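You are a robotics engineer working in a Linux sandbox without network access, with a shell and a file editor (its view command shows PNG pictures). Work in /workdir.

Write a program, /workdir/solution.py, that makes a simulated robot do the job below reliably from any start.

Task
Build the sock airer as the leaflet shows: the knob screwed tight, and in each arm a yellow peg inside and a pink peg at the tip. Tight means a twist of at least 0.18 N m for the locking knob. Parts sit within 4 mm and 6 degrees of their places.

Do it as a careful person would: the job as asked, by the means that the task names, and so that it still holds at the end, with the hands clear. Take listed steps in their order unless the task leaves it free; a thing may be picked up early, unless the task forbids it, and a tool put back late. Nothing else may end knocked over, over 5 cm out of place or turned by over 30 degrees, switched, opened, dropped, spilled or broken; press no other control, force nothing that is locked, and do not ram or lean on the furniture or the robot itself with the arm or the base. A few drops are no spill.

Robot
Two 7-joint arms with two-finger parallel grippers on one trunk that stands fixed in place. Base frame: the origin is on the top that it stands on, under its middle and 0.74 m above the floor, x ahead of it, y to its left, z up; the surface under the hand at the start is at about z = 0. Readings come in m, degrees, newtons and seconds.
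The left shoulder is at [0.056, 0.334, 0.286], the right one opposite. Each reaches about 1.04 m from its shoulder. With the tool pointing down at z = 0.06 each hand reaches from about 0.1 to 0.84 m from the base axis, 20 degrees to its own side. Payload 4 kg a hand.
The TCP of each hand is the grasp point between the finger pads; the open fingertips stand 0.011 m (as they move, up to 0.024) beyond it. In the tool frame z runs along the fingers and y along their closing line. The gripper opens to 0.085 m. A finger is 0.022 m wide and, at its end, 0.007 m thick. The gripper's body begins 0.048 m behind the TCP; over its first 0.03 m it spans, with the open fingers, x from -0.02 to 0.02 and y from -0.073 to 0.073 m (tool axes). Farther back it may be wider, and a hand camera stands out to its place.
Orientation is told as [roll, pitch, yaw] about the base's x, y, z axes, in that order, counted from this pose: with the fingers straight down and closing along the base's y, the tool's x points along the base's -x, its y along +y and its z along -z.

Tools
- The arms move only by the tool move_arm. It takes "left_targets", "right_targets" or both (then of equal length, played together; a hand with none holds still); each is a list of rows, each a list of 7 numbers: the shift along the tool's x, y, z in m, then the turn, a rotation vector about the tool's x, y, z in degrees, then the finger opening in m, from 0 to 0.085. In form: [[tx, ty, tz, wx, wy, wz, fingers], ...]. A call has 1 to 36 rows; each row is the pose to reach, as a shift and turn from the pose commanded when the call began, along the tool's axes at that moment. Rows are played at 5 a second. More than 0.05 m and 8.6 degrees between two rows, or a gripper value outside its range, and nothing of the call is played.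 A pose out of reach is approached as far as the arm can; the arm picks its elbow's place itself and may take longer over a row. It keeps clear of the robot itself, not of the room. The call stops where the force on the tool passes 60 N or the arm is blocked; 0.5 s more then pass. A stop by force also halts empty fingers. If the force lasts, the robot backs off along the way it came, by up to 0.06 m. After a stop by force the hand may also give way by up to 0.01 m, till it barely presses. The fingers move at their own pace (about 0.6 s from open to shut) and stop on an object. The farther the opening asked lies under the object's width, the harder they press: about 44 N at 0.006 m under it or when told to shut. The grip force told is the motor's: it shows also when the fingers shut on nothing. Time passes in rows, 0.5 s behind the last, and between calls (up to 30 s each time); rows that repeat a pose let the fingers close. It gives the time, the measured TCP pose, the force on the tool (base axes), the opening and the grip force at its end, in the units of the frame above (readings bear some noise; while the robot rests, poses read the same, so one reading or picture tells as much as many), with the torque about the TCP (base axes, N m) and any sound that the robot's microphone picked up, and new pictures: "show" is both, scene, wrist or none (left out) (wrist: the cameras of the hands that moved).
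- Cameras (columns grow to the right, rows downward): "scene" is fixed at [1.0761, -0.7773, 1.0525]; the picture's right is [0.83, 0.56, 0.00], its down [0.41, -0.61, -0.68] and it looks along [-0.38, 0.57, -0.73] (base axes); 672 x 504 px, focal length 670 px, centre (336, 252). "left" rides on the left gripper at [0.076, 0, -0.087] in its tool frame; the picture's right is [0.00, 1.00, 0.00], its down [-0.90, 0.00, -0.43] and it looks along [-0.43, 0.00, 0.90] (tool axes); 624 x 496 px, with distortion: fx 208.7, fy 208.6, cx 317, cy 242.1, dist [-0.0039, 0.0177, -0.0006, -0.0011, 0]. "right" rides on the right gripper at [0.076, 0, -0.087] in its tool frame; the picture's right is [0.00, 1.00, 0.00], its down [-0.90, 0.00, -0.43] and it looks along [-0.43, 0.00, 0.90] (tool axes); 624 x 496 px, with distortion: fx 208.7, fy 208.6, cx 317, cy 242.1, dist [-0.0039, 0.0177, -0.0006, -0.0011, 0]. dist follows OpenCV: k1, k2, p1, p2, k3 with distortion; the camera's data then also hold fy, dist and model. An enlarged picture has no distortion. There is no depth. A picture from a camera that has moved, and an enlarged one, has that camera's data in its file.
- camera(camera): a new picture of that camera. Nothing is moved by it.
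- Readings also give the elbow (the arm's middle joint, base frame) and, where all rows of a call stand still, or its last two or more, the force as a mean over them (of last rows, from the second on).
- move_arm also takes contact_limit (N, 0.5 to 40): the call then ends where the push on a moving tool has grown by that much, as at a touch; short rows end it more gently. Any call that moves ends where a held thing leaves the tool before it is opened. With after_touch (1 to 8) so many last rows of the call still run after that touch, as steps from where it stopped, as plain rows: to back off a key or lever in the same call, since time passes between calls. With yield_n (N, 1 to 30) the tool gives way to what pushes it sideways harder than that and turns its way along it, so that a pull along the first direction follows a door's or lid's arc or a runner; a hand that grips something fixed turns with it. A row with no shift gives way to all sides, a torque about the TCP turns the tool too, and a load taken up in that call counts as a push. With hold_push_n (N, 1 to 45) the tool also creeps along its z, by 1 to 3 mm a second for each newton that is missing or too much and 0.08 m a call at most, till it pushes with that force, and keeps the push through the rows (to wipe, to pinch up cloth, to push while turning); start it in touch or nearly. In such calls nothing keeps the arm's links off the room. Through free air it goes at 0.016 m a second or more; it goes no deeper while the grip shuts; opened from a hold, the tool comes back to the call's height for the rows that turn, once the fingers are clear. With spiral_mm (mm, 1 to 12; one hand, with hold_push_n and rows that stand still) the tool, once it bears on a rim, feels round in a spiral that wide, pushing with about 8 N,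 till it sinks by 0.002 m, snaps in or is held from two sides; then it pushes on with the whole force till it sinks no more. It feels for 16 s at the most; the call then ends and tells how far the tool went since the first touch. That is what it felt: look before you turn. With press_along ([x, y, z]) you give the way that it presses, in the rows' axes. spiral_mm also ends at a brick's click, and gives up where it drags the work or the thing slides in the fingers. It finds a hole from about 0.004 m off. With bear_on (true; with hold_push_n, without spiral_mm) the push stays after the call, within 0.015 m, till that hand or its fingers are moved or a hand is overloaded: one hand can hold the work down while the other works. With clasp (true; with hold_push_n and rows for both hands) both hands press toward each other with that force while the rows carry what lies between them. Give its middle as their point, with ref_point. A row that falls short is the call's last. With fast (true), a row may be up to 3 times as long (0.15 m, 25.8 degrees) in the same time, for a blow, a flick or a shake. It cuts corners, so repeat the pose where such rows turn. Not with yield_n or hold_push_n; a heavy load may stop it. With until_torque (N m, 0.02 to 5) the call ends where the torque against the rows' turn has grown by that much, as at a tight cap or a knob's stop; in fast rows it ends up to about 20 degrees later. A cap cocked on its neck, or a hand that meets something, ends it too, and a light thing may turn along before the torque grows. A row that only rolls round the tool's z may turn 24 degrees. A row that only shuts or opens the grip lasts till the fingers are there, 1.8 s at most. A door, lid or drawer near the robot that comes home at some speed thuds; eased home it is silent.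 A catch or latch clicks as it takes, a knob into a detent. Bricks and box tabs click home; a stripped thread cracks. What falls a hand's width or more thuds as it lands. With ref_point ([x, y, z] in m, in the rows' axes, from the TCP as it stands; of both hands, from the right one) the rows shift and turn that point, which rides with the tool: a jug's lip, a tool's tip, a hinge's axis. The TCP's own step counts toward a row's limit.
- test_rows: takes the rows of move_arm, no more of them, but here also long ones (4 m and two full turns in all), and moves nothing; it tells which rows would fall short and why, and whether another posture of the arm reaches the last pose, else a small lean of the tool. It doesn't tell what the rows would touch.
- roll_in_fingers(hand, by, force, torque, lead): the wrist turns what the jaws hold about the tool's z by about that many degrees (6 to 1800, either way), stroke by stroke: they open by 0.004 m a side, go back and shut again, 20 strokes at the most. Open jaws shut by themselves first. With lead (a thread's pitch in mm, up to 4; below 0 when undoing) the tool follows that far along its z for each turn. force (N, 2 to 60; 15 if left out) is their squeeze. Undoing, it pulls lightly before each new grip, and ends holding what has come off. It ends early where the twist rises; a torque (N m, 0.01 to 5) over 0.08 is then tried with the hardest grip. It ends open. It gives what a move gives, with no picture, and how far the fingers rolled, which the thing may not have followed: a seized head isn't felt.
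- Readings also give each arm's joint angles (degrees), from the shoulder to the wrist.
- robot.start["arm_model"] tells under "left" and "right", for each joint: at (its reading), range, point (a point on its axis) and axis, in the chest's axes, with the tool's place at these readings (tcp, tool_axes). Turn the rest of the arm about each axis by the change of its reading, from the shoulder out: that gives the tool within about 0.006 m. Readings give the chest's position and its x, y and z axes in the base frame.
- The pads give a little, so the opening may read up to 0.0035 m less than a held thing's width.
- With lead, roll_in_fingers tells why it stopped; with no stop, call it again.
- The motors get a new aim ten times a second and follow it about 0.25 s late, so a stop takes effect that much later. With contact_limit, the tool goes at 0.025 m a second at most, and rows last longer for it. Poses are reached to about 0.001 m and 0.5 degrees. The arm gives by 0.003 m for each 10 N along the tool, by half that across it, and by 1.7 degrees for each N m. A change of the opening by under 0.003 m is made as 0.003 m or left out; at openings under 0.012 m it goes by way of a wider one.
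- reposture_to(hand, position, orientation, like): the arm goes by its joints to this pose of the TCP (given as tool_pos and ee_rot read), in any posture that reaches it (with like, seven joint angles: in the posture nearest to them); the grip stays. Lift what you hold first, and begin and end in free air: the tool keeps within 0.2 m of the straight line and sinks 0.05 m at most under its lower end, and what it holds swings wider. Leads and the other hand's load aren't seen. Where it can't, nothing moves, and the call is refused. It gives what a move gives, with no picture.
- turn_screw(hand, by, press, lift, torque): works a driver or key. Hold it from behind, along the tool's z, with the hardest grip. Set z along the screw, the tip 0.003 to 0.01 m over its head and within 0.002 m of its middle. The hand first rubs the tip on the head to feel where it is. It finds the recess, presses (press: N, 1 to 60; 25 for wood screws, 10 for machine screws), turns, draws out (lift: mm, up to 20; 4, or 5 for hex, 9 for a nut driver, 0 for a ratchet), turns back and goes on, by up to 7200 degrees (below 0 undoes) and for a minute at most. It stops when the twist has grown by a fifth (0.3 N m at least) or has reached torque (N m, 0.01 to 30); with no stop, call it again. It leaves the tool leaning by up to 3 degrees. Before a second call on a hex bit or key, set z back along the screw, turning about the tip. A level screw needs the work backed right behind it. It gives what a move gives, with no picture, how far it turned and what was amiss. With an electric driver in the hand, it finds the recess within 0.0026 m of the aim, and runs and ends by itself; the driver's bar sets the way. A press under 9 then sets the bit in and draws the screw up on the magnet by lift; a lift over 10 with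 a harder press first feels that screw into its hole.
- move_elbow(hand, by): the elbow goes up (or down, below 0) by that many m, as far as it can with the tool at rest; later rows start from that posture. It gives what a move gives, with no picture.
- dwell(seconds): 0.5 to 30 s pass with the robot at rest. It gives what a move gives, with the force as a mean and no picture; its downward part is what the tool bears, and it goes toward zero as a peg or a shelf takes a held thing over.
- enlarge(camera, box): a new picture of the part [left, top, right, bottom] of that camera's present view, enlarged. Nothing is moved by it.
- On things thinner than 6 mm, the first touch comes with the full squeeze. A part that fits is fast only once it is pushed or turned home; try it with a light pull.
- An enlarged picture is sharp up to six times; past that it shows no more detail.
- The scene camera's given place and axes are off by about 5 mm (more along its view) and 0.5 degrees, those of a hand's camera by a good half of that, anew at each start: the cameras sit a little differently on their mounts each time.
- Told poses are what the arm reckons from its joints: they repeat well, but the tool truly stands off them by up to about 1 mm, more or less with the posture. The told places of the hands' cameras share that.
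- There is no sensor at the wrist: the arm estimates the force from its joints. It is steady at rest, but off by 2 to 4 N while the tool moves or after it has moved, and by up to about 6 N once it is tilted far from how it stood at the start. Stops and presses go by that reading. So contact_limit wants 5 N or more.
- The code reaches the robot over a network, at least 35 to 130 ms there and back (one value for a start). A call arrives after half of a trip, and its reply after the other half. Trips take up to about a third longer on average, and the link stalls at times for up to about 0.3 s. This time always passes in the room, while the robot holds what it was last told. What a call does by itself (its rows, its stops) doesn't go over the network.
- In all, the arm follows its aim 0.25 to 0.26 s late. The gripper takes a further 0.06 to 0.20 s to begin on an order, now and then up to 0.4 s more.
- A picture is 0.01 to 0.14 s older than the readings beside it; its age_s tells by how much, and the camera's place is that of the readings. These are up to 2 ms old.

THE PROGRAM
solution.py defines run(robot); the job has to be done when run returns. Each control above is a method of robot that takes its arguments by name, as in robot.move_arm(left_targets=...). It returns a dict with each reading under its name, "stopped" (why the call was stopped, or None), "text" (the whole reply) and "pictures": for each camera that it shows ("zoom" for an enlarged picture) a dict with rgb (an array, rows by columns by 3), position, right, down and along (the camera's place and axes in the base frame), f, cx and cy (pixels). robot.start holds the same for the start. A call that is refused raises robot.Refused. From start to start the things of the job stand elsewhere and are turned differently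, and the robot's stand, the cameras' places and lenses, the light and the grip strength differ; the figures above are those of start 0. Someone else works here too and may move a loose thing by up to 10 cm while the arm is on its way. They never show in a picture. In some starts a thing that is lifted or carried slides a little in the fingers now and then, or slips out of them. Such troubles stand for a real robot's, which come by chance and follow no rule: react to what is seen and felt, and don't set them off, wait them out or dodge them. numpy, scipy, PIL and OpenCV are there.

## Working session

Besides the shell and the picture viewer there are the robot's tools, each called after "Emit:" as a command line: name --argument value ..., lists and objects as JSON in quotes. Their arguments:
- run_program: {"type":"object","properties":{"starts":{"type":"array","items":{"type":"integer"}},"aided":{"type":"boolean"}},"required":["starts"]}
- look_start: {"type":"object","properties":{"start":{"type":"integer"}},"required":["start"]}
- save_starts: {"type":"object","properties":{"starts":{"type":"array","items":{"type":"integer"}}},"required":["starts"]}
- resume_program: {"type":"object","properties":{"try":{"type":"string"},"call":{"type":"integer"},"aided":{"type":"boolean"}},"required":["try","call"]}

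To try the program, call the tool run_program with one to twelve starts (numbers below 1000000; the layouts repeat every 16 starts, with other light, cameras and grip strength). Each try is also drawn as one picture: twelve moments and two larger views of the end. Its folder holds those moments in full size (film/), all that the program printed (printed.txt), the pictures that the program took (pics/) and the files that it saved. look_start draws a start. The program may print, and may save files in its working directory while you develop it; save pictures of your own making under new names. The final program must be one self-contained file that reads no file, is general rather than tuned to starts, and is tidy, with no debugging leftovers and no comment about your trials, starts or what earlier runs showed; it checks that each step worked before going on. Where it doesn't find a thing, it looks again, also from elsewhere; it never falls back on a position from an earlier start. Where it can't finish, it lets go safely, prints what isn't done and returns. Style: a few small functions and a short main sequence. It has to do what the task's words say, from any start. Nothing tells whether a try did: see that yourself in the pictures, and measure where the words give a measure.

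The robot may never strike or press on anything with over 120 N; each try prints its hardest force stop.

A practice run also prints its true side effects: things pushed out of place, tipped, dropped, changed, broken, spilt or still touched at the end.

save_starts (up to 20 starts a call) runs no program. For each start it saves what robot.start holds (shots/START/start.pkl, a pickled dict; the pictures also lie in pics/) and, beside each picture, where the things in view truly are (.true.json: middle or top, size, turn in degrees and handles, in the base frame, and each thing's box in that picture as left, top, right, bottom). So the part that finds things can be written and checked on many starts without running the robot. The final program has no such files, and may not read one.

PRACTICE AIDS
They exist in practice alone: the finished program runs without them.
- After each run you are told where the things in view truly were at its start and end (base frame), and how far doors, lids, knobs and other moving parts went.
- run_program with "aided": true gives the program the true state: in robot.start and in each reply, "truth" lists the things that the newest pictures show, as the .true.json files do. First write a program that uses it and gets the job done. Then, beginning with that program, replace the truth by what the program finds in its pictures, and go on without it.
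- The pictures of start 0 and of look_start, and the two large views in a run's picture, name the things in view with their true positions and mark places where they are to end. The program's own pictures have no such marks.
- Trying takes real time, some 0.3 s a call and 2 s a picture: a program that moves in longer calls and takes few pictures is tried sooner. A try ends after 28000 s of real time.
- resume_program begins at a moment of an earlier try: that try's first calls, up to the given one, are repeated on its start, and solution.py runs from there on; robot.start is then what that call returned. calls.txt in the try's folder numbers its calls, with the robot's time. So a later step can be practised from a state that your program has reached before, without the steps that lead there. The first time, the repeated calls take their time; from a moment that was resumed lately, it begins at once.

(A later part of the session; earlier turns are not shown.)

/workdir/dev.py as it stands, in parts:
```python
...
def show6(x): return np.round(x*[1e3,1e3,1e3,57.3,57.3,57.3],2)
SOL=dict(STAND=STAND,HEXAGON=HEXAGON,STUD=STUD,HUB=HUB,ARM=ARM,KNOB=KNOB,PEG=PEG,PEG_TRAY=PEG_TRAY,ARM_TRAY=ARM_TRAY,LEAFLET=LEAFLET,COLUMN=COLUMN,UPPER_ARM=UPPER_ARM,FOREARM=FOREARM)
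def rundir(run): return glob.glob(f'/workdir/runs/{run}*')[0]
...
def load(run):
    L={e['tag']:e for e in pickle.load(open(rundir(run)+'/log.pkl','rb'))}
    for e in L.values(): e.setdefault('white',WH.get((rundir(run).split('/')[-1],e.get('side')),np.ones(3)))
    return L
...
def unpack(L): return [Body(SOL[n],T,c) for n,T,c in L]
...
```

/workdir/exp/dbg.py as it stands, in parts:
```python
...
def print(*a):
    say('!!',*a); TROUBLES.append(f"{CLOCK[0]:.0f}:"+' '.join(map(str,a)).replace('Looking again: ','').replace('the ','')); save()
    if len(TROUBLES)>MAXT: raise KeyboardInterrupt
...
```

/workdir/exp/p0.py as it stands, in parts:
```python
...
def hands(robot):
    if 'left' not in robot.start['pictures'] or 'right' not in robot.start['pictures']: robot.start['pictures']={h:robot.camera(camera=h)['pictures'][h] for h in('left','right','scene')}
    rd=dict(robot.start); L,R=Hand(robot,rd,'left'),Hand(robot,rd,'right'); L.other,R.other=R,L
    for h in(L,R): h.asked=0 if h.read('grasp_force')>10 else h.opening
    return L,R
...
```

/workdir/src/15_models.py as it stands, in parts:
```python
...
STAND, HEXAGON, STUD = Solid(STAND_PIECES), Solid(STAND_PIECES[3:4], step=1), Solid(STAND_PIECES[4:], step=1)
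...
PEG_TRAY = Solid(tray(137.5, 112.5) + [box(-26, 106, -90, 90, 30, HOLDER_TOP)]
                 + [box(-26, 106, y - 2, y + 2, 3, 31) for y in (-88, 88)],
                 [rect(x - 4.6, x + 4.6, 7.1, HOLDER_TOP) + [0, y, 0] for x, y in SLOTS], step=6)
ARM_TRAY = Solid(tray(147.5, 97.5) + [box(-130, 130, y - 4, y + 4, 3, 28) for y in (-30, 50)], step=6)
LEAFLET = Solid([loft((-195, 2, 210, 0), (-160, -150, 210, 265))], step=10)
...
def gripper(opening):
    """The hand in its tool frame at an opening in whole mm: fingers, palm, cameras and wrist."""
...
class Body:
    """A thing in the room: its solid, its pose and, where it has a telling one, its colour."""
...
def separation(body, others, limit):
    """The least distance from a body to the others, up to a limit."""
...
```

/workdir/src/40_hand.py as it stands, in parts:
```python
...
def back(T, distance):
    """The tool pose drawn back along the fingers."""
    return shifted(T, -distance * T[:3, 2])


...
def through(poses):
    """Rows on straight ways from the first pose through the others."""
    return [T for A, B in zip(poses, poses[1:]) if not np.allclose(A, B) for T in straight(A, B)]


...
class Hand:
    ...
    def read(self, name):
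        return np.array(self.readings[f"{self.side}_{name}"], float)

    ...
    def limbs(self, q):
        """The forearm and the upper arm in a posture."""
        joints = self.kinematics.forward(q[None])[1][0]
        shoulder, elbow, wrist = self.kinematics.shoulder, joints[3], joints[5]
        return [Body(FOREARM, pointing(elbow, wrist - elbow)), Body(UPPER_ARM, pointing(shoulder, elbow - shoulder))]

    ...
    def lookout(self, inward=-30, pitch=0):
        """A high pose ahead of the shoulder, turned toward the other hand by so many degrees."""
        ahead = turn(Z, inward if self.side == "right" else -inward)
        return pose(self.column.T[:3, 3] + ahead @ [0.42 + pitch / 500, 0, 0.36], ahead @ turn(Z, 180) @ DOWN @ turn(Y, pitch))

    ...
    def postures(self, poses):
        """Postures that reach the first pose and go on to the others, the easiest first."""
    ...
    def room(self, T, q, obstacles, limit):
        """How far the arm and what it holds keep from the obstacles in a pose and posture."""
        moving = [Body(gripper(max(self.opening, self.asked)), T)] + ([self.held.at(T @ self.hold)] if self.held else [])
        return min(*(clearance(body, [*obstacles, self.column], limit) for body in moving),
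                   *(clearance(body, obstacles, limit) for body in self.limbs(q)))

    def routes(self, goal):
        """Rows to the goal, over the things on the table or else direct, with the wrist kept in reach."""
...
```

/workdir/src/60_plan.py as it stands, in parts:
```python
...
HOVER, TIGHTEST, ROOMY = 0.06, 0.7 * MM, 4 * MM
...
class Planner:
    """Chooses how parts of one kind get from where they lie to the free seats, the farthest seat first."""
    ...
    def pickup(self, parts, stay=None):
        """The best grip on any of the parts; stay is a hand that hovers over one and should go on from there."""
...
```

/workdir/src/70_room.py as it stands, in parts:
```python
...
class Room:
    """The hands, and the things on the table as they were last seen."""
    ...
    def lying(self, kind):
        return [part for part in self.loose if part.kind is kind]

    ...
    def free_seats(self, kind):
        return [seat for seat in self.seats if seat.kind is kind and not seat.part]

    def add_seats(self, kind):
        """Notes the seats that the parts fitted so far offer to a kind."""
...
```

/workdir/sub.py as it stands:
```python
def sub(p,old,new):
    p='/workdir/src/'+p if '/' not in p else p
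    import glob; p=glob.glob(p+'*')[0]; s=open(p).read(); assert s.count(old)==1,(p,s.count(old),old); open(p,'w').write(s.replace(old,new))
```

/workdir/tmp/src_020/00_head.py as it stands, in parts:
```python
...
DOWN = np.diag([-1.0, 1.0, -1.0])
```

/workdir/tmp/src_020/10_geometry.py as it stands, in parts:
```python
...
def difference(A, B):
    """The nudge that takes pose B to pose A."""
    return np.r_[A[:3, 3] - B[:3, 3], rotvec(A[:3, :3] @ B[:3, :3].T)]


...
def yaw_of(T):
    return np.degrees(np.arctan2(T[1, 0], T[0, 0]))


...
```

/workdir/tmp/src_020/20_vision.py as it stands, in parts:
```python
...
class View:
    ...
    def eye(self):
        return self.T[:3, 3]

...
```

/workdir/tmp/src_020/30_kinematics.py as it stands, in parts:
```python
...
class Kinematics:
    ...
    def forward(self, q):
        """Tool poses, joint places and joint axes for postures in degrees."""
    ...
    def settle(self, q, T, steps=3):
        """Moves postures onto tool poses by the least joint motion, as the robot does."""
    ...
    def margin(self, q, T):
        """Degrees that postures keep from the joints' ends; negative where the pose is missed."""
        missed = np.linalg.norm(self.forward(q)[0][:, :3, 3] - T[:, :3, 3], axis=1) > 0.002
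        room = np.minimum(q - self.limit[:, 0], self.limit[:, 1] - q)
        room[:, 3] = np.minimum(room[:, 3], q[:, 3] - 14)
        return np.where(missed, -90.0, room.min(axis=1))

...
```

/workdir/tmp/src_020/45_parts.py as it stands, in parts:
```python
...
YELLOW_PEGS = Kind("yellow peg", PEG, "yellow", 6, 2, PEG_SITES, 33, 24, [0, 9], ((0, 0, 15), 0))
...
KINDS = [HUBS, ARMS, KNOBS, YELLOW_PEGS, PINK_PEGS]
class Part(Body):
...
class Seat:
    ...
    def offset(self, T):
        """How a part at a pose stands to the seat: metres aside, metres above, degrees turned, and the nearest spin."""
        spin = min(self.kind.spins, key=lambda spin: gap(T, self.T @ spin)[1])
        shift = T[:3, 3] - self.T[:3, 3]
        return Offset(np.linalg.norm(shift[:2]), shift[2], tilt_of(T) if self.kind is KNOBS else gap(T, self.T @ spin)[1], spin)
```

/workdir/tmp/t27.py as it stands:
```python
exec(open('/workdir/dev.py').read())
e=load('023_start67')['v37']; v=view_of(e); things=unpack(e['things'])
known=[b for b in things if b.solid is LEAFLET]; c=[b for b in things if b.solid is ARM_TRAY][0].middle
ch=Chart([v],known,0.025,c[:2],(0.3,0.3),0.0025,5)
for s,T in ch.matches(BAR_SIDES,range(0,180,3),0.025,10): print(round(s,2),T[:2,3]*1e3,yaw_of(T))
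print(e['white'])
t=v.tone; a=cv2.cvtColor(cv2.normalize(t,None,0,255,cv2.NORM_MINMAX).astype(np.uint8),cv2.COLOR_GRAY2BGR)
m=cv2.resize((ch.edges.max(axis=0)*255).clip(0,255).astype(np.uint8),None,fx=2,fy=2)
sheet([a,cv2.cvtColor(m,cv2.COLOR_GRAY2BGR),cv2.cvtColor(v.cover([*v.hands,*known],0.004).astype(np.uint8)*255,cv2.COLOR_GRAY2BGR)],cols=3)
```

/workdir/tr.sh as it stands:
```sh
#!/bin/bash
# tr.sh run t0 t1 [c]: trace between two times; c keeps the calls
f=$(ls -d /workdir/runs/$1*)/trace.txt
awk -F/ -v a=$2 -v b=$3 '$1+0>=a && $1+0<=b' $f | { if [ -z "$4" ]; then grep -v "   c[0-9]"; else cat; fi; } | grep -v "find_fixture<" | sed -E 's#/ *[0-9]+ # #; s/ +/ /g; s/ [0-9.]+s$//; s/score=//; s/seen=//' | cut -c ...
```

View /workdir/tmp/a.png

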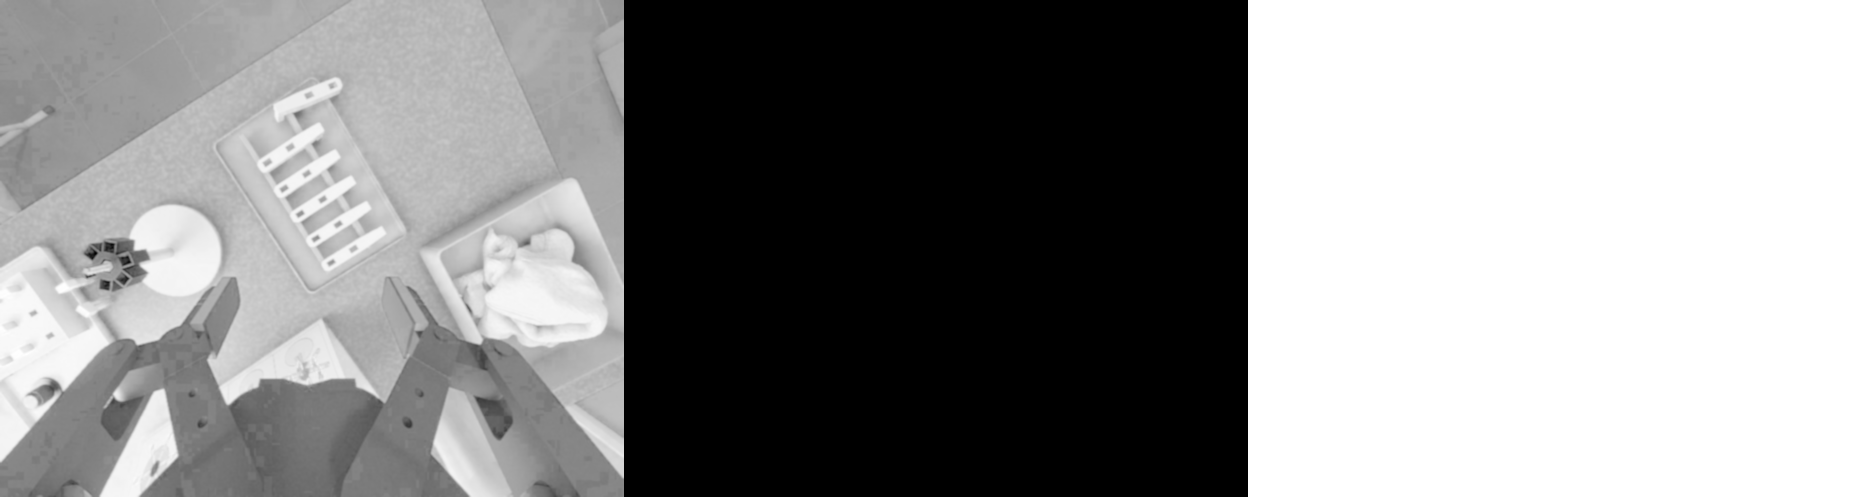

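```bash
cd /workdir && python3 - <<'E'
from sub import sub
sub('10','''        """Whether the solid, grown by a margin, lies between each point and the eye."""''','''        """Whether the solid, grown by a margin, lies between each point and the eye, not counting the eye's own housing."""''')
sub('10','''        return np.any(np.minimum(leave, 1.0) > np.maximum(enter, 0.0), axis=1)''','''        housing = 1 - 0.025 / np.linalg.norm(eye - points, axis=1, keepdims=True)
        return np.any(np.minimum(leave, housing) > np.maximum(enter, 0.0), axis=1)''')
E
python3 tmp/t27.py; python3 - <<'E'
exec(open('/workdir/dev.py').read())
for r in sorted(glob.glob('runs/02[03]*/room.pkl')):
    d=pickle.load(open(r,'rb')); print(r,[show6(difference(m,np.eye(4))) for m in d['mounts']])
E
W=200 ./tr.sh 023_start72 255 300 c | grep -v "truth"
```

```text
0.99 [ 539.15 -322.14] 92.99999917286618
0.99 [ 491.65 -324.64] 92.99999917286618
0.99 [ 586.65 -319.64] 92.99999917286618
0.99 [ 639.15 -382.14] 80.99999883893577
0.99 [ 444.15 -327.14] 92.99999917286618
0.99 [ 396.65 -327.14] 92.99999917286618
0.98 [ 536.65 -269.64] 3.0000000834826057
0.97 [ 441.65 -272.14] 3.0000000834826057
0.98 [ 489.15 -272.14] 3.0000000834826057
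0.95 [ 586.65 -267.14] 3.0000000834826057
[1. 1. 1.]
runs/020_start52/room.pkl [array([ 0.49,  0.65,  0.59,  0.26,  0.1 , -0.21]), array([-0.79, -2.92, -3.22,  0.18, -0.15,  0.14])]
runs/020_start55/room.pkl [array([ 1.06,  0.28, -0.54,  0.03, -0.07, -0.  ]), array([-1.11, -1.19, -1.98, -0.01,  0.03, -0.16])]
runs/020_start58/room.pkl [array([ 1.9 , -0.13,  2.52,  0.12, -0.23, -0.39]), array([ 1.9 ,  0.48, -3.09,  0.03,  0.08,  0.19])]
runs/020_start62/room.pkl [array([ 0.62, -0.82, -1.88, -0.14,  0.04,  0.24]), array([-2.51, -1.37,  1.29,  0.  , -0.02, -0.15])]
runs/023_start67/room.pkl [array([ 0.58, -0.63,  0.18, -0.23, -0.23,  0.2 ]), array([ 2.66, -0.52, -5.84,  0.16, -0.04, -0.08])]
runs/023_start72/room.pkl [array([ 0.7 ,  0.03,  0.6 , -0.16,  0.06, -0.21]), array([-3.45,  1.53,  4.48, -0.01, -0.25, -0.12])]
runs/023_start77/room.pkl [array([0.58, 0.52, 1.54, 0.17, 0.32, 0.3 ]), array([4.55, 2.49, 3.09, 0.17, 0.07, 0.21])]
 256.4 c197 r 1 enter<try_seat p=[475.1 -64.4 184.2] F=[ 0.5 -0.4 0.4] op=18.9 
 257.2 c198 r 1 trim<enter p=[475.4 -65.4 183.6] F=[0.3 0.3 0.1] op=18.9 
 257.9 c199 r 1 trim<enter p=[475.2 -65.3 181.9] F=[0.3 0.8 1.3] op=18.9 
 258.6 c200 r 1 trim<enter p=[476.2 -66.3 183.2] F=[ 0.6 -0.1 -0.5] op=18.9 
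 260.2 c201 r 5 enter<try_seat p=[475.2 -65.4 174.2] F=[1.4 0. 1.3] op=18.9 
 260.2 << enter [ 0.5 -0.4 0.4]
 260.2 >> push right arm 
 260.9 c202 r 1 push<try_seat p=[475.3 -65.2 168.1] F=[ 0.7 -0.6 0.7] op=18.9 
 261.7 c203 r 1 push<try_seat p=[474.9 -65. 162.2] F=[ 0.8 -0.6 0.3] op=18.9 
 262.4 c204 r 1 push<try_seat p=[475.5 -65.4 158.8] F=[-0.1 -1.9 5.8] op=18.9 
 263.1 c205 r 1 push<try_seat p=[475.9 -65.5 158.3] F=[-0.7 -2. 8.4] op=18.9 
 263.9 c206 r 1 push<try_seat p=[476. -65.6 156.3] F=[ 0.8 -3.1 11.5] op=18.9 
 264.6 c207 r 1 push<try_seat p=[475. -65.6 158. ] F=[-0.2 -0.7 0.2] op=18.9 
 264.6 << push 0.016199999999999992
 264.6 fit v65 held_fit<measure_held ARM p=[452.2 -23.7 131.5] yaw=-61.2 tilt=2.2 0.83 260 cov=1.00 d=[-0.1 0.4 2.1 2. 1.3 0.3]
 264.6 >> leave_in_seat right 
 265.9 c209 r 1 fingers<let_go p=[474.9 -65.3 159.1] F=[ 0.4 -0.2 1.2] op=33.2 
 267.0 c210 r 2 let_go<leave_in_seat p=[475.3 -64.8 219.2] F=[ 0.5 -0.4 -0.3] op=33.2 
 267.0 >> inspect arm right
 267.0 fit v66 seated_fit<inspect ARM p=[452.4 -23. 132.3] yaw=-61.3 tilt=3.0 0.85 317 cov=1.00 d=[-0.1 0.9 1.7 1.6 2.6 0.2]
 267.0 << inspect home True
 267.0 >> pick_up arm
 267.0 plan pickup {'cost': 5.743, 'part': array([647., -80., 21.]), 'hand': 'right', 'grasp': ((9, 0, -1), 22), 'opening': 36}
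 272.8 c212 r 12 travel<go p=[ 631.3 -134.2 101.4] F=[0.2 0. 0.3] op=36.3 [ 0. 55. -33. 66. 20. 65. 34.] 
 272.8 fit v67 measure_loose<pick_up ARM p=[646.4 -79.7 20.8] yaw=-116.7 tilt=34.1 0.76 425 cov=1.00 d=[-0.2 0.2 0. 0. -0. -0.1]
 272.8 idn v67 measure_loose<pick_up arm p=[646.4 -79.6 20.9] yaw=-116.7 tilt=34.3 0.85 424 cov=1.00 d=[-0.2 0.4 0.2 1. -0.4 -0.1]
 272.8 plan pickup {'cost': 5.721, 'part': array([646., -80., 21.]), 'hand': 'right', 'grasp': ((9, 0, -1), 22), 'opening': 36}
 273.9 c214 r 1 trim<grip p=[ 629.4 -129.3 66. ] F=[0.6 0. 0.5] op=36.3 
 274.7 c215 r 1 trim<grip p=[ 629.9 -130.6 66.9] F=[0.2 0.8 2.3] op=36.3 
 275.6 c216 r 1 trim<grip p=[ 629.4 -129.1 67. ] F=[ 0.8 -0.1 0.3] op=36.3 
 277.1 c217 r 1 grip<pick_up p=[ 628.4 -126.3 41.1] F=[-0.9 0. 2. ] op=36.3 
 277.9 c218 r 1 trim<grip p=[ 628.6 -126.4 41.6] F=[-0.8 0.1 2.1] op=36.3 
 279.0 c219 r 1 fingers<grip p=[ 630.7 -125.5 51.5] F=[-0.6 -0.8 13.3] op=0.0 
 280.8 c220 r 1 fingers<grip p=[ 631.5 -126.3 51. ] F=[-0.7 0.3 0.5] op=35.9 
 281.7 c221 r 2 grip<pick_up p=[ 631.4 -135.7 100.9] F=[-0.5 -1.4 2.3] op=35.9 
 281.7 !! Looking again: the fingers did not get the part.
 281.7 >> take_stock 
 281.7 >> withdraw right 
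 285.1 c222 r 14 withdraw<take_stock p=[ 631. -135. 141.4] F=[-0.7 -1.2 1.1] op=35.9 [ -0. 52. -33. 64. 18. 69. 36.] 
 285.1 << withdraw True
 288.8 c223 r 15 travel<park p=[ 424. -540.9 360.1] F=[ 1. -1.6 1. ] op=35.9 [-38. 15. -10. 79. 3. 86. -2.] 
 291.3 c224 l 6 travel<go p=[479.5 331.6 360.4] F=[ 0. -1.3 1. ] op=85.3 [-18. 16. -24. 79. 7. 86. -6.] 
 293.3 c226 l 7 travel<go p=[403.8 88.5 360.5] F=[ 0.4 -0.5 -0.3] op=85.3 [ 8. 19. -39. 78. 12. 87. -11.] 
 295.5 c228 l 4 travel<go p=[445.6 60.2 360.2] F=[ 0.5 -1.7 -0.1] op=85.3 
 298.7 c230 l 13 travel<park p=[421.8 540.1 360.5] F=[ 0. -1.8 0.3] op=85.3 [-37. 15. -9. 80. 2. 86. -2.] 
```

```bash
cd /workdir && W=220 ./tr.sh 023_start72 355 385 c | grep -v "truth" | tail -22; echo ......; W=220 ./tr.sh 023_start72 735 762 c | grep -v "truth" | tail; echo .....;  W=220 ./tr.sh 023_start72 815 912 c | grep -v "truth\|idn.*explore" | head -60
```

```text
 360.5 plan pickup {'cost': 8.341, 'part': array([ 686., -198., 26.]), 'hand': 'right', 'grasp': ((8, 15, 1), 22), 'opening': 36}
 365.8 c290 r 15 travel<go p=[ 687.1 -143.3 94.2] F=[ 1.1 -0.6 0.1] op=36.3 [30. 50. 3. 77. 32. 44. 2.] 
 365.8 fit v99 measure_loose<pick_up ARM p=[ 685.7 -197.5 26. ] yaw=45.1 tilt=11.3 0.25 430 cov=1.00 d=[-0.1 0.1 -0.1 -0. 0.1 0.1]
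 365.8 idn v99 measure_loose<pick_up arm p=[ 685.4 -197.5 25.1] yaw=45.3 tilt=11.1 0.94 417 cov=1.00 d=[-0.4 0. -0.9 0.3 0.1 0.2]
 365.8 plan pickup {'cost': 8.726, 'part': array([ 685., -198., 25.]), 'hand': 'right', 'grasp': ((8, 15, 1), 22), 'opening': 36}
 367.1 c292 r 1 trim<grip p=[ 699.8 -152. 62.1] F=[ 0.7 -0.9 -1.8] op=36.3 
 367.8 c293 r 1 trim<grip p=[ 700.9 -151.6 63.1] F=[ 0.4 -0.9 -1.3] op=36.3 
 368.5 c294 r 1 trim<grip p=[ 699.6 -151.1 63.2] F=[-0.9 -0.7 -0.1] op=36.3 
 370.1 c295 r 1 grip<pick_up p=[ 710.6 -158.6 40.4] F=[ 2. 0.4 -1.2] op=36.3 
 370.9 c296 r 1 trim<grip p=[ 709.2 -158.4 40.5] F=[0.6 0.5 0.2] op=36.3 
 371.6 c297 r 1 trim<grip p=[ 710.8 -158.7 41. ] F=[ 0.6 0.6 -0.5] op=36.3 
 372.3 c298 r 1 trim<grip p=[ 709.5 -157.4 40.5] F=[ 0.3 0.1 -1. ] op=36.3 
 373.3 c299 r 1 fingers<grip p=[ 709.5 -157.5 40.7] F=[0.8 1.3 0.1] op=21.2 
 375.5 c300 r 1 pick_up<next_step p=[ 709.9 -159. 80.4] F=[ 1.2 -1.2 -0.4] op=21.2 
 376.5 c301 r 2 pick_up<next_step p=[ 685.8 -142.6 133.9] F=[-0.2 0.4 -1.4] op=21.2 
 376.5 fit v100 held_fit<measure_held ARM p=[ 660.2 -180.8 117.9] yaw=44.5 tilt=12.2 0.89 362 cov=1.00 d=[-1.3 1.6 -0.2 4. 4.1 -1.4]
 376.5 >> insert right 
 379.1 c303 r 7 change_posture<travel p=[ 676.8 -147.6 360.1] F=[ 1.9 -0.4 -1.9] op=21.2 [26. 36. -3. 52. 27. 79. 21.] 
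 379.1 !! Looking again: the right hand found no way to its goal.
 379.1 >> take_stock 
 382.5 c304 r 12 travel<park p=[ 423.3 -539.9 360.4] F=[-0.1 -0.7 0.8] op=21.2 [-18. 14. 17. 80. -4. 86. 4.] 
 384.2 c305 l 6 travel<go p=[480.7 329.8 360.6] F=[-0.1 -1.4 0.8] op=85.3 [-15. 16. -21. 79. 6. 86. -5.] 
......
 757.7 << inspect home True
 757.7 >> pick_up yellow peg
 757.7 plan pickup {'cost': 0.377, 'part': array([280., 243., 38.]), 'hand': 'right', 'grasp': ((0, 0, -1), 12), 'opening': 26}
 761.2 c473 r 12 travel<go p=[280.9 243.1 124.9] F=[ 0.9 -0.7 0.6] op=26.0 [ 69. 50. 0. 62. -0. 68. -114.] 
 761.2 fit v152 measure_loose<pick_up yellowPEG p=[280.5 242.5 37.9] yaw=134.9 tilt=0.2 0.73 74 cov=1.00 d=[ 0.1 -0. -0. 0. 0. 0. ]
 761.2 idn v152 measure_loose<pick_up yellow peg p=[280.5 242.6 37.8] yaw=135.0 tilt=0.5 0.79 74 cov=1.00 d=[ 0.1 0. -0.2 0.4 0.3 0.1]
 761.2 plan pickup None
 761.2 !! Looking again: there is no room to grip the yellow peg.
 761.2 >> take_stock 
 761.2 >> withdraw right 
.....
 820.4 c509 r 20 travel<park p=[ 421.6 -540.4 359.8] F=[0.7 0.2 0.3] op=85.3 [ 4. 18. 49. 81. -13. 87. 14.] 
 823.1 c510 l 10 travel<go p=[333.9 184.7 264.6] F=[ 0.1 -0.1 0.3] op=84.8 [ 30. 3. 2. 112. 0. 65. -58.] 
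 823.1 fit v173 explore<survey PEG_TRAY p=[237.3 229.5 -0.9] yaw=45.2 tilt=0.1 0.71 2107 cov=1.00 d=[ 1. -0.5 -0.9 -0. -0.1 0.4]
 823.1 >> pick_up yellow peg
 823.1 plan pickup {'cost': 0.848, 'part': array([219., 242., 38.]), 'hand': 'right', 'grasp': ((0, 0, -1), 12), 'opening': 26}
 827.4 c514 l 10 travel<park p=[424.2 540.4 360.4] F=[ 0.2 -1.8 0. ] op=84.8 [-6. 16. 33. 80. -9. 87. 9.] 
 830.1 c515 r 1 change_posture<travel p=[ 421.9 -540. 360.3] F=[ 0.8 -1.5 0.5] op=26.0 
 837.6 c516 r reposture_to change_posture<travel p=[203.4 186.4 359.3] F=[0.7 0.2 0.5] op=26.0 [ 75. 32. 1. 53. -0. 95. -119.] 
 837.6 !! Looking again: the right hand found no way to its goal.
 837.6 >> take_stock 
 842.7 c517 r 19 travel<park p=[ 422. -541.4 359.2] F=[ 0.3 -1.8 2.1] op=26.0 [ 3. 18. 47. 81. -12. 87. 13.] 
 845.2 c518 l 6 travel<go p=[480.2 331.5 359.6] F=[-0.6 -0.1 0.9] op=84.8 [14. 15. 19. 80. -5. 86. 5.] 
 847.2 c520 l 7 travel<go p=[403.4 88.1 359.8] F=[ 0.8 -0.6 0.5] op=84.8 [36. 15. 2. 79. -0. 86. 0.] 
 848.6 c522 l 4 travel<go p=[445.1 61.1 360.4] F=[-0.4 -0.7 0.2] op=84.8 
 851.8 c524 l 12 travel<park p=[424.7 541.2 358.5] F=[-0.4 -2.1 0.4] op=84.8 [ -3. 16. 38. 81. -10. 86. 11.] 
 853.7 c525 r 6 travel<go p=[ 479.7 -329.5 361.5] F=[-0.1 -0.1 0.7] op=26.0 [ 25. 16. 36. 80. -10. 87. 10.] 
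 856.4 c527 r 7 travel<go p=[405.5 -90.1 359. ] F=[ 1.3 -0.7 1.2] op=26.0 [48. 15. 18. 80. -4. 86. 5.] 
 858.1 c529 r 4 travel<go p=[444.8 -60.3 359.9] F=[-1.3 -0.8 -0.3] op=26.0 
 858.1 >> survey yellow peg
 858.1 >> explore 
 863.3 c531 r 1 change_posture<travel p=[444.5 -59.6 360. ] F=[-1.2 -1.6 0. ] op=84.8 
 867.8 c532 r reposture_to change_posture<travel p=[218.1 183.3 360. ] F=[ 1.7 -0.4 0.3] op=84.8 [ 73. 32. -0. 53. 0. 95. -73.] 
 867.8 >> explore 
 873.4 c533 r 19 travel<park p=[ 421.7 -539.7 359.6] F=[ 1.3 -0.2 0.3] op=84.8 [ 4. 17. 48. 81. -12. 87. 13.] 
 875.4 c534 l 7 travel<go p=[296. 320. 243.1] F=[0.4 0.4 0.3] op=84.8 [ 19. 14. 21. 109. -4. 82. 4.] 
 875.4 fit v182 explore<survey PEG_TRAY p=[238.2 230.9 -0.7] yaw=44.8 tilt=0.2 0.56 2893 cov=1.00 d=[ 0.9 1.3 -0.7 0.2 -0.1 -0.4]
 875.4 >> explore 
 880.1 c541 l 7 travel<park p=[424.7 540. 359.2] F=[-0.5 -1.8 0.6] op=84.8 [ -3. 16. 38. 80. -10. 87. 10.] 
 884.9 c542 r 20 travel<go p=[192.1 191.3 251.9] F=[ 0.3 -1.9 1.4] op=84.8 [ 60. 26. -10. 88. -14. 55. 58.] 
 884.9 fit v188 explore<survey PEG_TRAY p=[236.7 229.9 -1. ] yaw=44.9 tilt=0.1 0.71 2491 cov=1.00 d=[-1.5 -1. -1. -0.1 0. 0.1]
 884.9 >> pick_up yellow peg
 884.9 plan pickup {'cost': 0.343, 'part': array([220., 243., 38.]), 'hand': 'right', 'grasp': ((0, 0, 1), 12), 'opening': 26}
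 889.8 c551 r 3 change_posture<travel p=[193.1 190.8 360.1] F=[-0.8 -0.7 0.6] op=26.0 
 889.8 !! Looking again: the right hand found no way to its goal.
 889.8 >> take_stock 
 894.9 c552 r 20 travel<park p=[ 423.4 -540.5 360.4] F=[ 0.8 -0.7 0.1] op=26.0 [ 4. 17. 48. 81. -13. 87. 13.] 
 896.8 c553 l 6 travel<go p=[479.3 329. 359.5] F=[ 0.3 -0.2 0.1] op=84.8 [17. 15. 23. 80. -6. 86. 6.] 
 899.6 c555 l 7 travel<go p=[404.5 91.6 360.4] F=[ 0.4 -1.4 0.9] op=84.8 [42. 14. 10. 80. -2. 86. 3.] 
 901.7 c557 l 4 travel<go p=[444.4 59.4 360.1] F=[ 0.3 -1.2 0.3] op=84.8 
 905.0 c559 l 13 travel<park p=[424.1 540.9 357.8] F=[-0.4 -1.7 0.7] op=84.8 [ 0. 17. 43. 81. -12. 87. 12.] 
 907.5 c560 r 6 travel<go p=[ 480.4 -331.9 360.4] F=[0.2 1.3 1.9] op=26.0 [ 26. 16. 37. 80. -10. 87. 10.] 
 909.6 c562 r 7 travel<go p=[404.2 -88.2 359.3] F=[ 0.4 -1. -0.8] op=26.0 [49. 15. 18. 80. -4. 86. 5.] 
 911.8 c564 r 4 travel<go p=[445.1 -60.8 360.4] F=[-1.3 -1. -0.4] op=26.0 
 911.8 >> survey yellow peg
 911.8 >> explore 
 911.8 Traceback (most recent call last):
```

```bash
cd /workdir && cat >> dev.py <<'E'
class Rb: pass
def room_at(run,tag,ql=None,qr=None):
    """a Room as known at a logged view, with the arms in given postures (parked if None)"""
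    d=pickle.load(open(rundir(run)+'/room.pkl','rb')); r=Rb(); r.start=d['start']; room=Room(r); e=load(run)[tag]
    for b in unpack(e['things']):
        name={id(LEAFLET):'leaflet',id(STAND):'stand',id(PEG_TRAY):'peg tray',id(ARM_TRAY):'arm tray'}.get(id(b.solid))
        if name: room.fixtures[name]=b
        else: room.loose.append(Part([k for k in KINDS if k.solid is b.solid and k.colour==b.colour][0],b.T))
    for kind in KINDS:
        if not all(s.part for s in room.seats): break
        room.add_seats(kind)
        for s in room.free_seats(kind):
            for p in room.lying(kind):
                o=s.offset(p.T)
                if o.aside<0.006 and abs(o.above)<0.01 and not s.part: s.part=p; s.home=True; room.loose.remove(p)
    for h,q,m in zip(room.hands,(ql,qr),d['mounts']): h.mount=m; set_q(h,h.postures([h.lookout()])[0] if q is None else q)
    return room
def set_q(h,q):
    T=h.kinematics.forward(np.array([q],float))[0][0]
    h.readings.update({h.side+'_joint angles':list(q),h.side+'_tool_pos':T[:3,3],h.side+'_ee_rot':Rotation.from_matrix(T[:3,:3]@DOWN).as_euler('xyz',True)})
def nm(b): return next((k for k,v in SOL.items() if v is b.solid),'GRIP')
def why_route(h,goal,obstacles,onward):
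    begin=h.read('joint angles'); allowed=h.room(h.T,begin,obstacles,0.012); print('allowed',allowed)
    for rows in h.routes(goal):
        poses=rows+through([goal,*onward]); P=[begin]
        for T in poses: P.append(h.kinematics.settle(P[-1][None],T[None],2)[0])
        m=h.kinematics.margin(np.array(P),np.array([h.T,*poses])); i=m[1:].argmin()
        R=[h.room(T,q,obstacles,0.012) for T,q in zip(poses,P[1:])]; j=np.argmin(R[:len(rows)])
        w=min(((separation(a,[b],0.02),nm(a),nm(b)) for a in [Body(gripper(h.opening),poses[j]),*h.limbs(P[j+1])] for b in obstacles))
        print(len(rows),'margin',m[1:].min().round(),'at',i,P[i+1].round(),'jump',np.abs(np.diff(P,axis=0)).max().round(),'room',round(min(R[:len(rows)])*1e3,1),'at',j,w[1:],'goal',round(R[len(rows)-1]*1e3,1))
E
cat > tmp/t28.py <<'E'
exec(open('/workdir/dev.py').read())
room=room_at('023_start72','v173',[-6,16,33,80,-9,87,9],[75,32,1,53,0,95,-119])
print({n:(b.T[:3,3]*1e3,yaw_of(b.T)) for n,b in room.fixtures.items()})
E=load('023_start72'); print([t for t in E if 170<int(t[1:])<180],[E[t]['why'] for t in E if 170<int(t[1:])<180])
room=room_at('023_start72','v176',[-6,16,33,80,-9,87,9],[75,32,1,53,0,95,-119])
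h=room.hands[1]; room.busy=room.hands[0]
P=Planner(room,YELLOW_PEGS); p=P.pickup(room.lying(YELLOW_PEGS)); print(p.cost,p.hand.side,p.part.T[:3,3])
T=p.part.T@p.grasp.T
why_route(h,back(T,HOVER),room.things+h.other.bodies,[T,*p.away])
print(h.kinematics.limit)
E
python3 tmp/t28.py
```

```text
{'leaflet': (array([ 267.16, -130.32,    0.  ]), np.float64(41.63299659747975)), 'stand': (array([441.1 ,  -4.22,   0.  ]), np.float64(-1.3667109209894992)), 'peg tray': (array([236.24, 230.02,   0.  ]), np.float64(44.82041282026241)), 'arm tray': (array([ 657.23, -221.53,    0.  ]), np.float64(44.393386972788605))}
['v171', 'v172', 'v173', 'v174', 'v175', 'v176', 'v177', 'v178', 'v179'] ['explore<survey', 'explore<survey', 'explore<survey', 'explore<survey', 'find_fixtures<get_bearings', 'find_fixtures<get_bearings', 'find_fixtures<get_bearings', 'find_fixtures<get_bearings', 'find_fixtures<get_bearings']
0.8071278461670572 right [0.22 0.24 0.04]
allowed 0.012
7 margin 26.0 at 0 [  75.   34.    1.   55.   -0.   91. -119.] jump 5.0 room -26.8 at 3 ('FOREARM', 'UPPER_ARM') goal -3.7
50 margin -276.0 at 46 [ 101.   55.   72.   59.  -51.   95. -451.] jump 7.0 room -17.2 at 33 ('FOREARM', 'UPPER_ARM') goal -1.0
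7 margin 21.0 at 1 [  75.   42.    1.   42.   -1.   96. -119.] jump 8.0 room -31.3 at 1 ('FOREARM', 'UPPER_ARM') goal -3.7
52 margin -283.0 at 46 [  95.   50.   69.   43.  -48.  106. -458.] jump 8.0 room -34.9 at 46 ('FOREARM', 'UPPER_ARM') goal -0.2
10 margin 10.0 at 2 [  75.   33.    1.   41.   -0.  107. -119.] jump 8.0 room -12.3 at 7 ('FOREARM', 'UPPER_ARM') goal -3.7
56 margin -283.0 at 48 [  97.   40.   69.   42.  -41.  114. -458.] jump 8.0 room -6.7 at 52 ('FOREARM', 'UPPER_ARM') goal 0.4
7 margin 27.0 at 0 [  75.   33.    1.   57.   -0.   90. -119.] jump 5.0 room -12.4 at 4 ('FOREARM', 'UPPER_ARM') goal -3.7
47 margin -271.0 at 53 [ 101.   60.   72.   64.  -55.   89. -446.] jump 7.0 room -9.2 at 19 ('GRIP', 'UPPER_ARM') goal -1.2
8 margin 26.0 at 0 [  75.   34.    1.   55.   -0.   91. -119.] jump 5.0 room -27.2 at 3 ('FOREARM', 'UPPER_ARM') goal -3.7
51 margin -276.0 at 46 [ 101.   55.   72.   59.  -52.   95. -451.] jump 7.0 room -17.5 at 33 ('FOREARM', 'UPPER_ARM') goal -1.0
8 margin 21.0 at 1 [  75.   42.    1.   42.   -1.   96. -119.] jump 6.0 room -31.8 at 1 ('FOREARM', 'UPPER_ARM') goal -3.7
53 margin -283.0 at 46 [  95.   50.   69.   43.  -48.  106. -458.] jump 7.0 room -35.3 at 46 ('FOREARM', 'UPPER_ARM') goal -0.2
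11 margin 10.0 at 2 [  75.   33.    1.   41.   -0.  107. -119.] jump 7.0 room -26.4 at 7 ('FOREARM', 'UPPER_ARM') goal -3.7
57 margin -284.0 at 48 [  97.   40.   69.   42.  -41.  114. -459.] jump 7.0 room -17.1 at 52 ('FOREARM', 'UPPER_ARM') goal 0.4
7 margin 26.0 at 0 [  75.   34.    1.   55.   -0.   91. -119.] jump 5.0 room -26.4 at 3 ('FOREARM', 'UPPER_ARM') goal -3.7
50 margin -276.0 at 46 [ 101.   56.   72.   59.  -52.   94. -451.] jump 7.0 room -17.0 at 32 ('FOREARM', 'UPPER_ARM') goal -1.0
[[-175.  175.]
 [-126.  126.]
 [-175.  175.]
 [   2.  145.]
 [-175.  175.]
 [-117.  117.]
 [-175.  175.]]
```

```bash
cd /workdir && W=200 ./tr.sh 023_start77 170 197 c | grep -v "truth" | tail -22; echo ...;  W=200 ./tr.sh 023_start77 400 426 | grep -v "truth" | tail -12; echo ...; W=200 ./tr.sh 023_start77 470 615 | grep -v "truth\|idn.*peg" | head -70
```

```text
 180.9 c123 r 2 let_go<leave_in_seat p=[475.6 -2.7 212.8] F=[ 1.7 1.2 -1.5] op=33.2 
 180.9 >> inspect arm right
 180.9 fit v48 seated_fit<inspect ARM p=[432.6 -13.9 131. ] yaw=15.0 tilt=4.7 0.93 331 cov=1.00 d=[ 1.4 -0.2 0.4 -1.2 4.5 0.1]
 180.9 << inspect home True
 180.9 >> pick_up arm
 180.9 plan pickup {'cost': 0.334, 'part': array([ 589., -296., 28.]), 'hand': 'right', 'grasp': ((1, 0, 1), 19), 'opening': 33}
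 186.3 c125 r 19 travel<go p=[ 559.4 -260.2 112.8] F=[ 1.3 -0.5 0.4] op=33.2 [-12. 43. -33. 89. 26. 56. 101.] 
 186.3 fit v49 measure_loose<pick_up ARM p=[ 588.8 -296.2 28.5] yaw=130.3 tilt=0.3 0.42 323 cov=1.00 d=[-0.2 -0.2 0. 0. -0. 0.3]
 186.3 idn v49 measure_loose<pick_up arm p=[ 588.1 -296. 28. ] yaw=130.1 tilt=0.4 0.99 296 cov=1.00 d=[-1. 0.1 -0.5 -0. 0.1 0. ]
 186.3 plan pickup {'cost': 0.023, 'part': array([ 588., -296., 28.]), 'hand': 'right', 'grasp': ((1, 0, 1), 19), 'opening': 33}
 187.3 c127 r 1 trim<grip p=[ 558.3 -259.5 76.2] F=[ 0.7 -0.4 0.6] op=33.2 
 188.0 c128 r 1 trim<grip p=[ 557.9 -259.6 75.4] F=[0.6 1.1 0.9] op=33.2 
 188.8 c129 r 1 trim<grip p=[ 558.5 -260.2 76.7] F=[ 0.4 -0.5 1.2] op=33.2 
 190.4 c130 r 1 grip<pick_up p=[ 557.6 -259.8 51.6] F=[ 2. -1.2 2.8] op=33.2 
 191.1 c131 r 1 trim<grip p=[ 557.7 -259.8 51.8] F=[ 1.3 -0.7 1.5] op=33.2 
 191.9 c132 r 1 trim<grip p=[ 558.2 -260. 51. ] F=[ 1.3 -0.7 0.8] op=33.2 
 192.7 c133 r 1 trim<grip p=[ 558.2 -260. 51.1] F=[ 0.6 -0.3 0.6] op=33.2 
 194.0 c134 r 1 fingers<grip p=[ 557.8 -260.4 51.6] F=[ 0.7 -0.4 0. ] op=18.9 
 196.1 c135 r 1 pick_up<next_step p=[ 558.5 -260.5 90.7] F=[ 1.5 0.8 -1.8] op=0.0 stopped in row 1 (right hand): the held thing left the tool; the commanded pose is now the measured one
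 196.1 !! Looking again: the part slipped out of the fingers.
 196.1 >> take_stock 
 196.1 >> withdraw right 
...
 418.5 plan handover {'cost': 6.66, 'grasp': ((0, 0, -1), 16), 'opening': 36, 'release': 24}
 418.5 plan handover {'cost': 6.66, 'grasp': ((0, 0, -1), 16), 'opening': 36, 'release': 24}
 418.5 plan handover {'cost': 1.47, 'grasp': ((1, 15, -1), 19), 'opening': 33, 'release': 24}
 418.5 plan handover {'cost': 5.226, 'grasp': ((3, 345, -1), 19), 'opening': 39, 'release': 24}
 418.5 plan handover {'cost': 1.47, 'grasp': ((1, 15, -1), 19), 'opening': 33, 'release': 24}
 418.5 plan handover {'cost': 1.6, 'grasp': ((3, 0, 1), 19), 'opening': 39, 'release': 24}
 418.5 plan pickup {'cost': 7.207, 'part': array([ 591., -267., 48.]), 'hand': 'right', 'grasp': ((5, 180, -1), 10), 'opening': 24}
 425.0 fit v105 measure_loose<pick_up ARM p=[ 591.2 -267.1 47.7] yaw=153.9 tilt=82.0 0.14 271 cov=1.00 d=[-0. -0. -0. 0. 0. 0.]
 425.0 idn v105 measure_loose<pick_up arm p=[ 549.9 -240.8 34.2] yaw=153.9 tilt=0.0 0.00 0 cov=1.00 d=[-41.2 26.2 -13.5 -67.7 46.5 -10.4]
 425.0 !! Looking again: the arm is not where it was.
 425.0 >> take_stock 
 425.0 >> withdraw right 
...
 477.6 fit v130 measure_loose<pick_up ARM p=[ 591.4 -268.7 42. ] yaw=154.2 tilt=80.3 0.21 300 cov=1.00 d=[ 0.1 -0.1 -0. -0. -0. 0. ]
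 477.6 idn v130 measure_loose<pick_up arm p=[ 590.9 -269.7 39.1] yaw=153.8 tilt=82.8 0.98 301 cov=1.00 d=[-0.4 -1. -2.9 2.6 -0.4 0.3]
 477.6 plan handover {'cost': 6.66, 'grasp': ((0, 0, -1), 16), 'opening': 36, 'release': 24}
 477.6 plan handover {'cost': 1.6, 'grasp': ((3, 0, 1), 19), 'opening': 39, 'release': 24}
 477.6 plan pickup {'cost': 7.102, 'part': array([ 591., -270., 39.]), 'hand': 'right', 'grasp': ((5, 165, 1), 10), 'opening': 24}
 489.9 fit v131 held_fit<measure_held ARM p=[ 593.9 -262.7 137.7] yaw=153.5 tilt=82.9 0.95 246 cov=1.00 d=[-0.2 -1. -0.7 0.1 0. -0.3]
 489.9 plan handover {'cost': 1.6, 'grasp': ((3, 0, 1), 19), 'opening': 39, 'release': 24}
 489.9 >> pass_over right 
 495.6 fit v132 held_fit<measure_held ARM p=[433.4 -17.2 264.9] yaw=10.8 tilt=45.4 0.94 246 cov=1.00 d=[ 0.6 -0.1 -0.2 -0. -0.1 0.1]
 499.1 fit v133 held_fit<measure_held ARM p=[434.7 -16.3 263.9] yaw=10.7 tilt=45.3 0.79 266 cov=1.00 d=[ 1.2 0.9 -1. 0.1 -0.6 -0.1]
 509.3 fit v134 held_fit<measure_held ARM p=[433.8 -16.2 263.1] yaw=10.7 tilt=45.5 0.78 256 cov=1.00 d=[-0.8 -0. -0.5 -0.2 0.1 0.1]
 509.3 >> insert left 
 520.0 fit v135 held_fit<measure_held ARM p=[357.3 -34.3 199.3] yaw=-164.3 tilt=0.2 0.80 255 cov=1.00 d=[ 0.2 -0.3 -0. 0. -0.1 -0. ]
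 520.0 fit v136 measure_seat<sight_seat blueHUB p=[405.4 -15.3 104.2] yaw=15.9 tilt=0.0 0.00 2 cov=1.00 d=[-4. 4.4 -0.4 0. 0. -0. ]
 521.8 fit v137 held_fit<measure_held ARM p=[396.2 -57.3 199.5] yaw=-164.4 tilt=0.2 0.78 256 cov=1.00 d=[-0.3 0.1 0.6 -0.2 0. -0. ]
 521.8 fit v138 measure_seat<sight_seat blueHUB p=[409.7 -20. 104.6] yaw=15.9 tilt=0.0 0.62 3 cov=1.00 d=[ 0.3 -0.3 0. 0. 0. -0. ]
 523.3 fit v139 held_fit<measure_held ARM p=[414.5 -40.8 199.2] yaw=-163.9 tilt=0.3 0.79 257 cov=1.00 d=[-0.1 -0.2 -0.5 0.2 0. -0. ]
 523.3 fit v140 measure_seat<sight_seat blueHUB p=[408.7 -19.9 104.5] yaw=15.9 tilt=0.0 0.61 1 cov=1.00 d=[-0.7 -0.2 -0.1 0. -0. -0. ]
 523.3 !! Looking again: the arm and its seat are not seen as they should be.
 523.3 >> take_stock 
 540.8 fit v147 held_fit<measure_held ARM p=[343.9 494.4 332.6] yaw=30.0 tilt=1.6 0.92 219 cov=1.00 d=[-0.1 -0.8 -3.3 1.1 -1.8 -0.3]
 540.8 >> insert left 
 553.5 fit v148 held_fit<measure_held ARM p=[358.5 -35.6 198. ] yaw=-164.0 tilt=0.5 0.79 256 cov=1.00 d=[-0.1 -1.1 0.2 0.3 0. -0.1]
 553.5 fit v149 measure_seat<sight_seat blueHUB p=[409.6 -19.7 104.6] yaw=16.0 tilt=0.0 1.00 1 cov=1.00 d=[ 0.2 -0. 0. -0. 0. 0.1]
 555.0 fit v150 held_fit<measure_held ARM p=[359.7 -10.8 199.5] yaw=-163.9 tilt=0.3 0.83 256 cov=1.00 d=[ 0.2 0.1 -0. 0.3 -0.2 0.1]
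 555.0 fit v151 measure_seat<sight_seat blueHUB p=[409.4 -19.7 104.6] yaw=15.9 tilt=0.0 0.00 0 cov=1.00 d=[0. 0. 0. 0. 0. 0.]
 556.5 fit v152 held_fit<measure_held ARM p=[395.9 -57.7 198.9] yaw=-164.0 tilt=0.5 0.80 257 cov=1.00 d=[-0.1 0. -0.1 -0.2 0. -0.1]
 556.5 fit v153 measure_seat<sight_seat blueHUB p=[409.5 -19.8 104.6] yaw=15.9 tilt=0.0 0.36 4 cov=1.00 d=[ 0.1 -0.1 0. 0. 0. -0. ]
 556.5 !! Looking again: the arm and its seat are not seen as they should be.
 556.5 >> take_stock 
 576.5 fit v160 held_fit<measure_held ARM p=[344.1 494. 333.9] yaw=30.1 tilt=1.9 0.87 250 cov=1.00 d=[ 0.1 -1.2 -0.1 0.5 0. -0.1]
 576.5 >> insert left 
 589.2 fit v161 held_fit<measure_held ARM p=[354.3 -36.5 199.6] yaw=-164.1 tilt=0.1 0.82 254 cov=1.00 d=[ 0.1 -1.5 -0.1 0.4 0. -0. ]
 589.2 fit v162 measure_seat<sight_seat blueHUB p=[409.4 -19.7 104.6] yaw=15.9 tilt=0.0 0.39 3 cov=1.00 d=[ 0. -0. 0. -0. 0. 0.]
 591.6 fit v163 held_fit<measure_held ARM p=[379.3 3.1 198.6] yaw=-164.2 tilt=0.7 0.86 255 cov=1.00 d=[-0.2 0.1 0.1 0. 0.1 0.1]
 591.6 fit v164 measure_seat<sight_seat blueHUB p=[410.1 -20.6 104.7] yaw=15.9 tilt=0.0 0.51 7 cov=1.00 d=[ 0.7 -0.9 0.1 0. 0. -0.1]
 593.4 fit v165 held_fit<measure_held ARM p=[396.2 -56.8 198.6] yaw=-163.7 tilt=0.5 0.80 252 cov=1.00 d=[ 0.1 0.1 -0.1 0.1 -0. 0. ]
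 593.4 fit v166 measure_seat<sight_seat blueHUB p=[407. -20.3 104.3] yaw=16.0 tilt=0.0 0.35 8 cov=1.00 d=[-2.4 -0.6 -0.3 -0. 0. 0.1]
 593.4 !! Looking again: the arm and its seat are not seen as they should be.
 593.4 >> take_stock 
 614.1 >> put_down left
 614.1 !! Looking again: there is no place to put the part down.
 614.1 >> take_stock 
```

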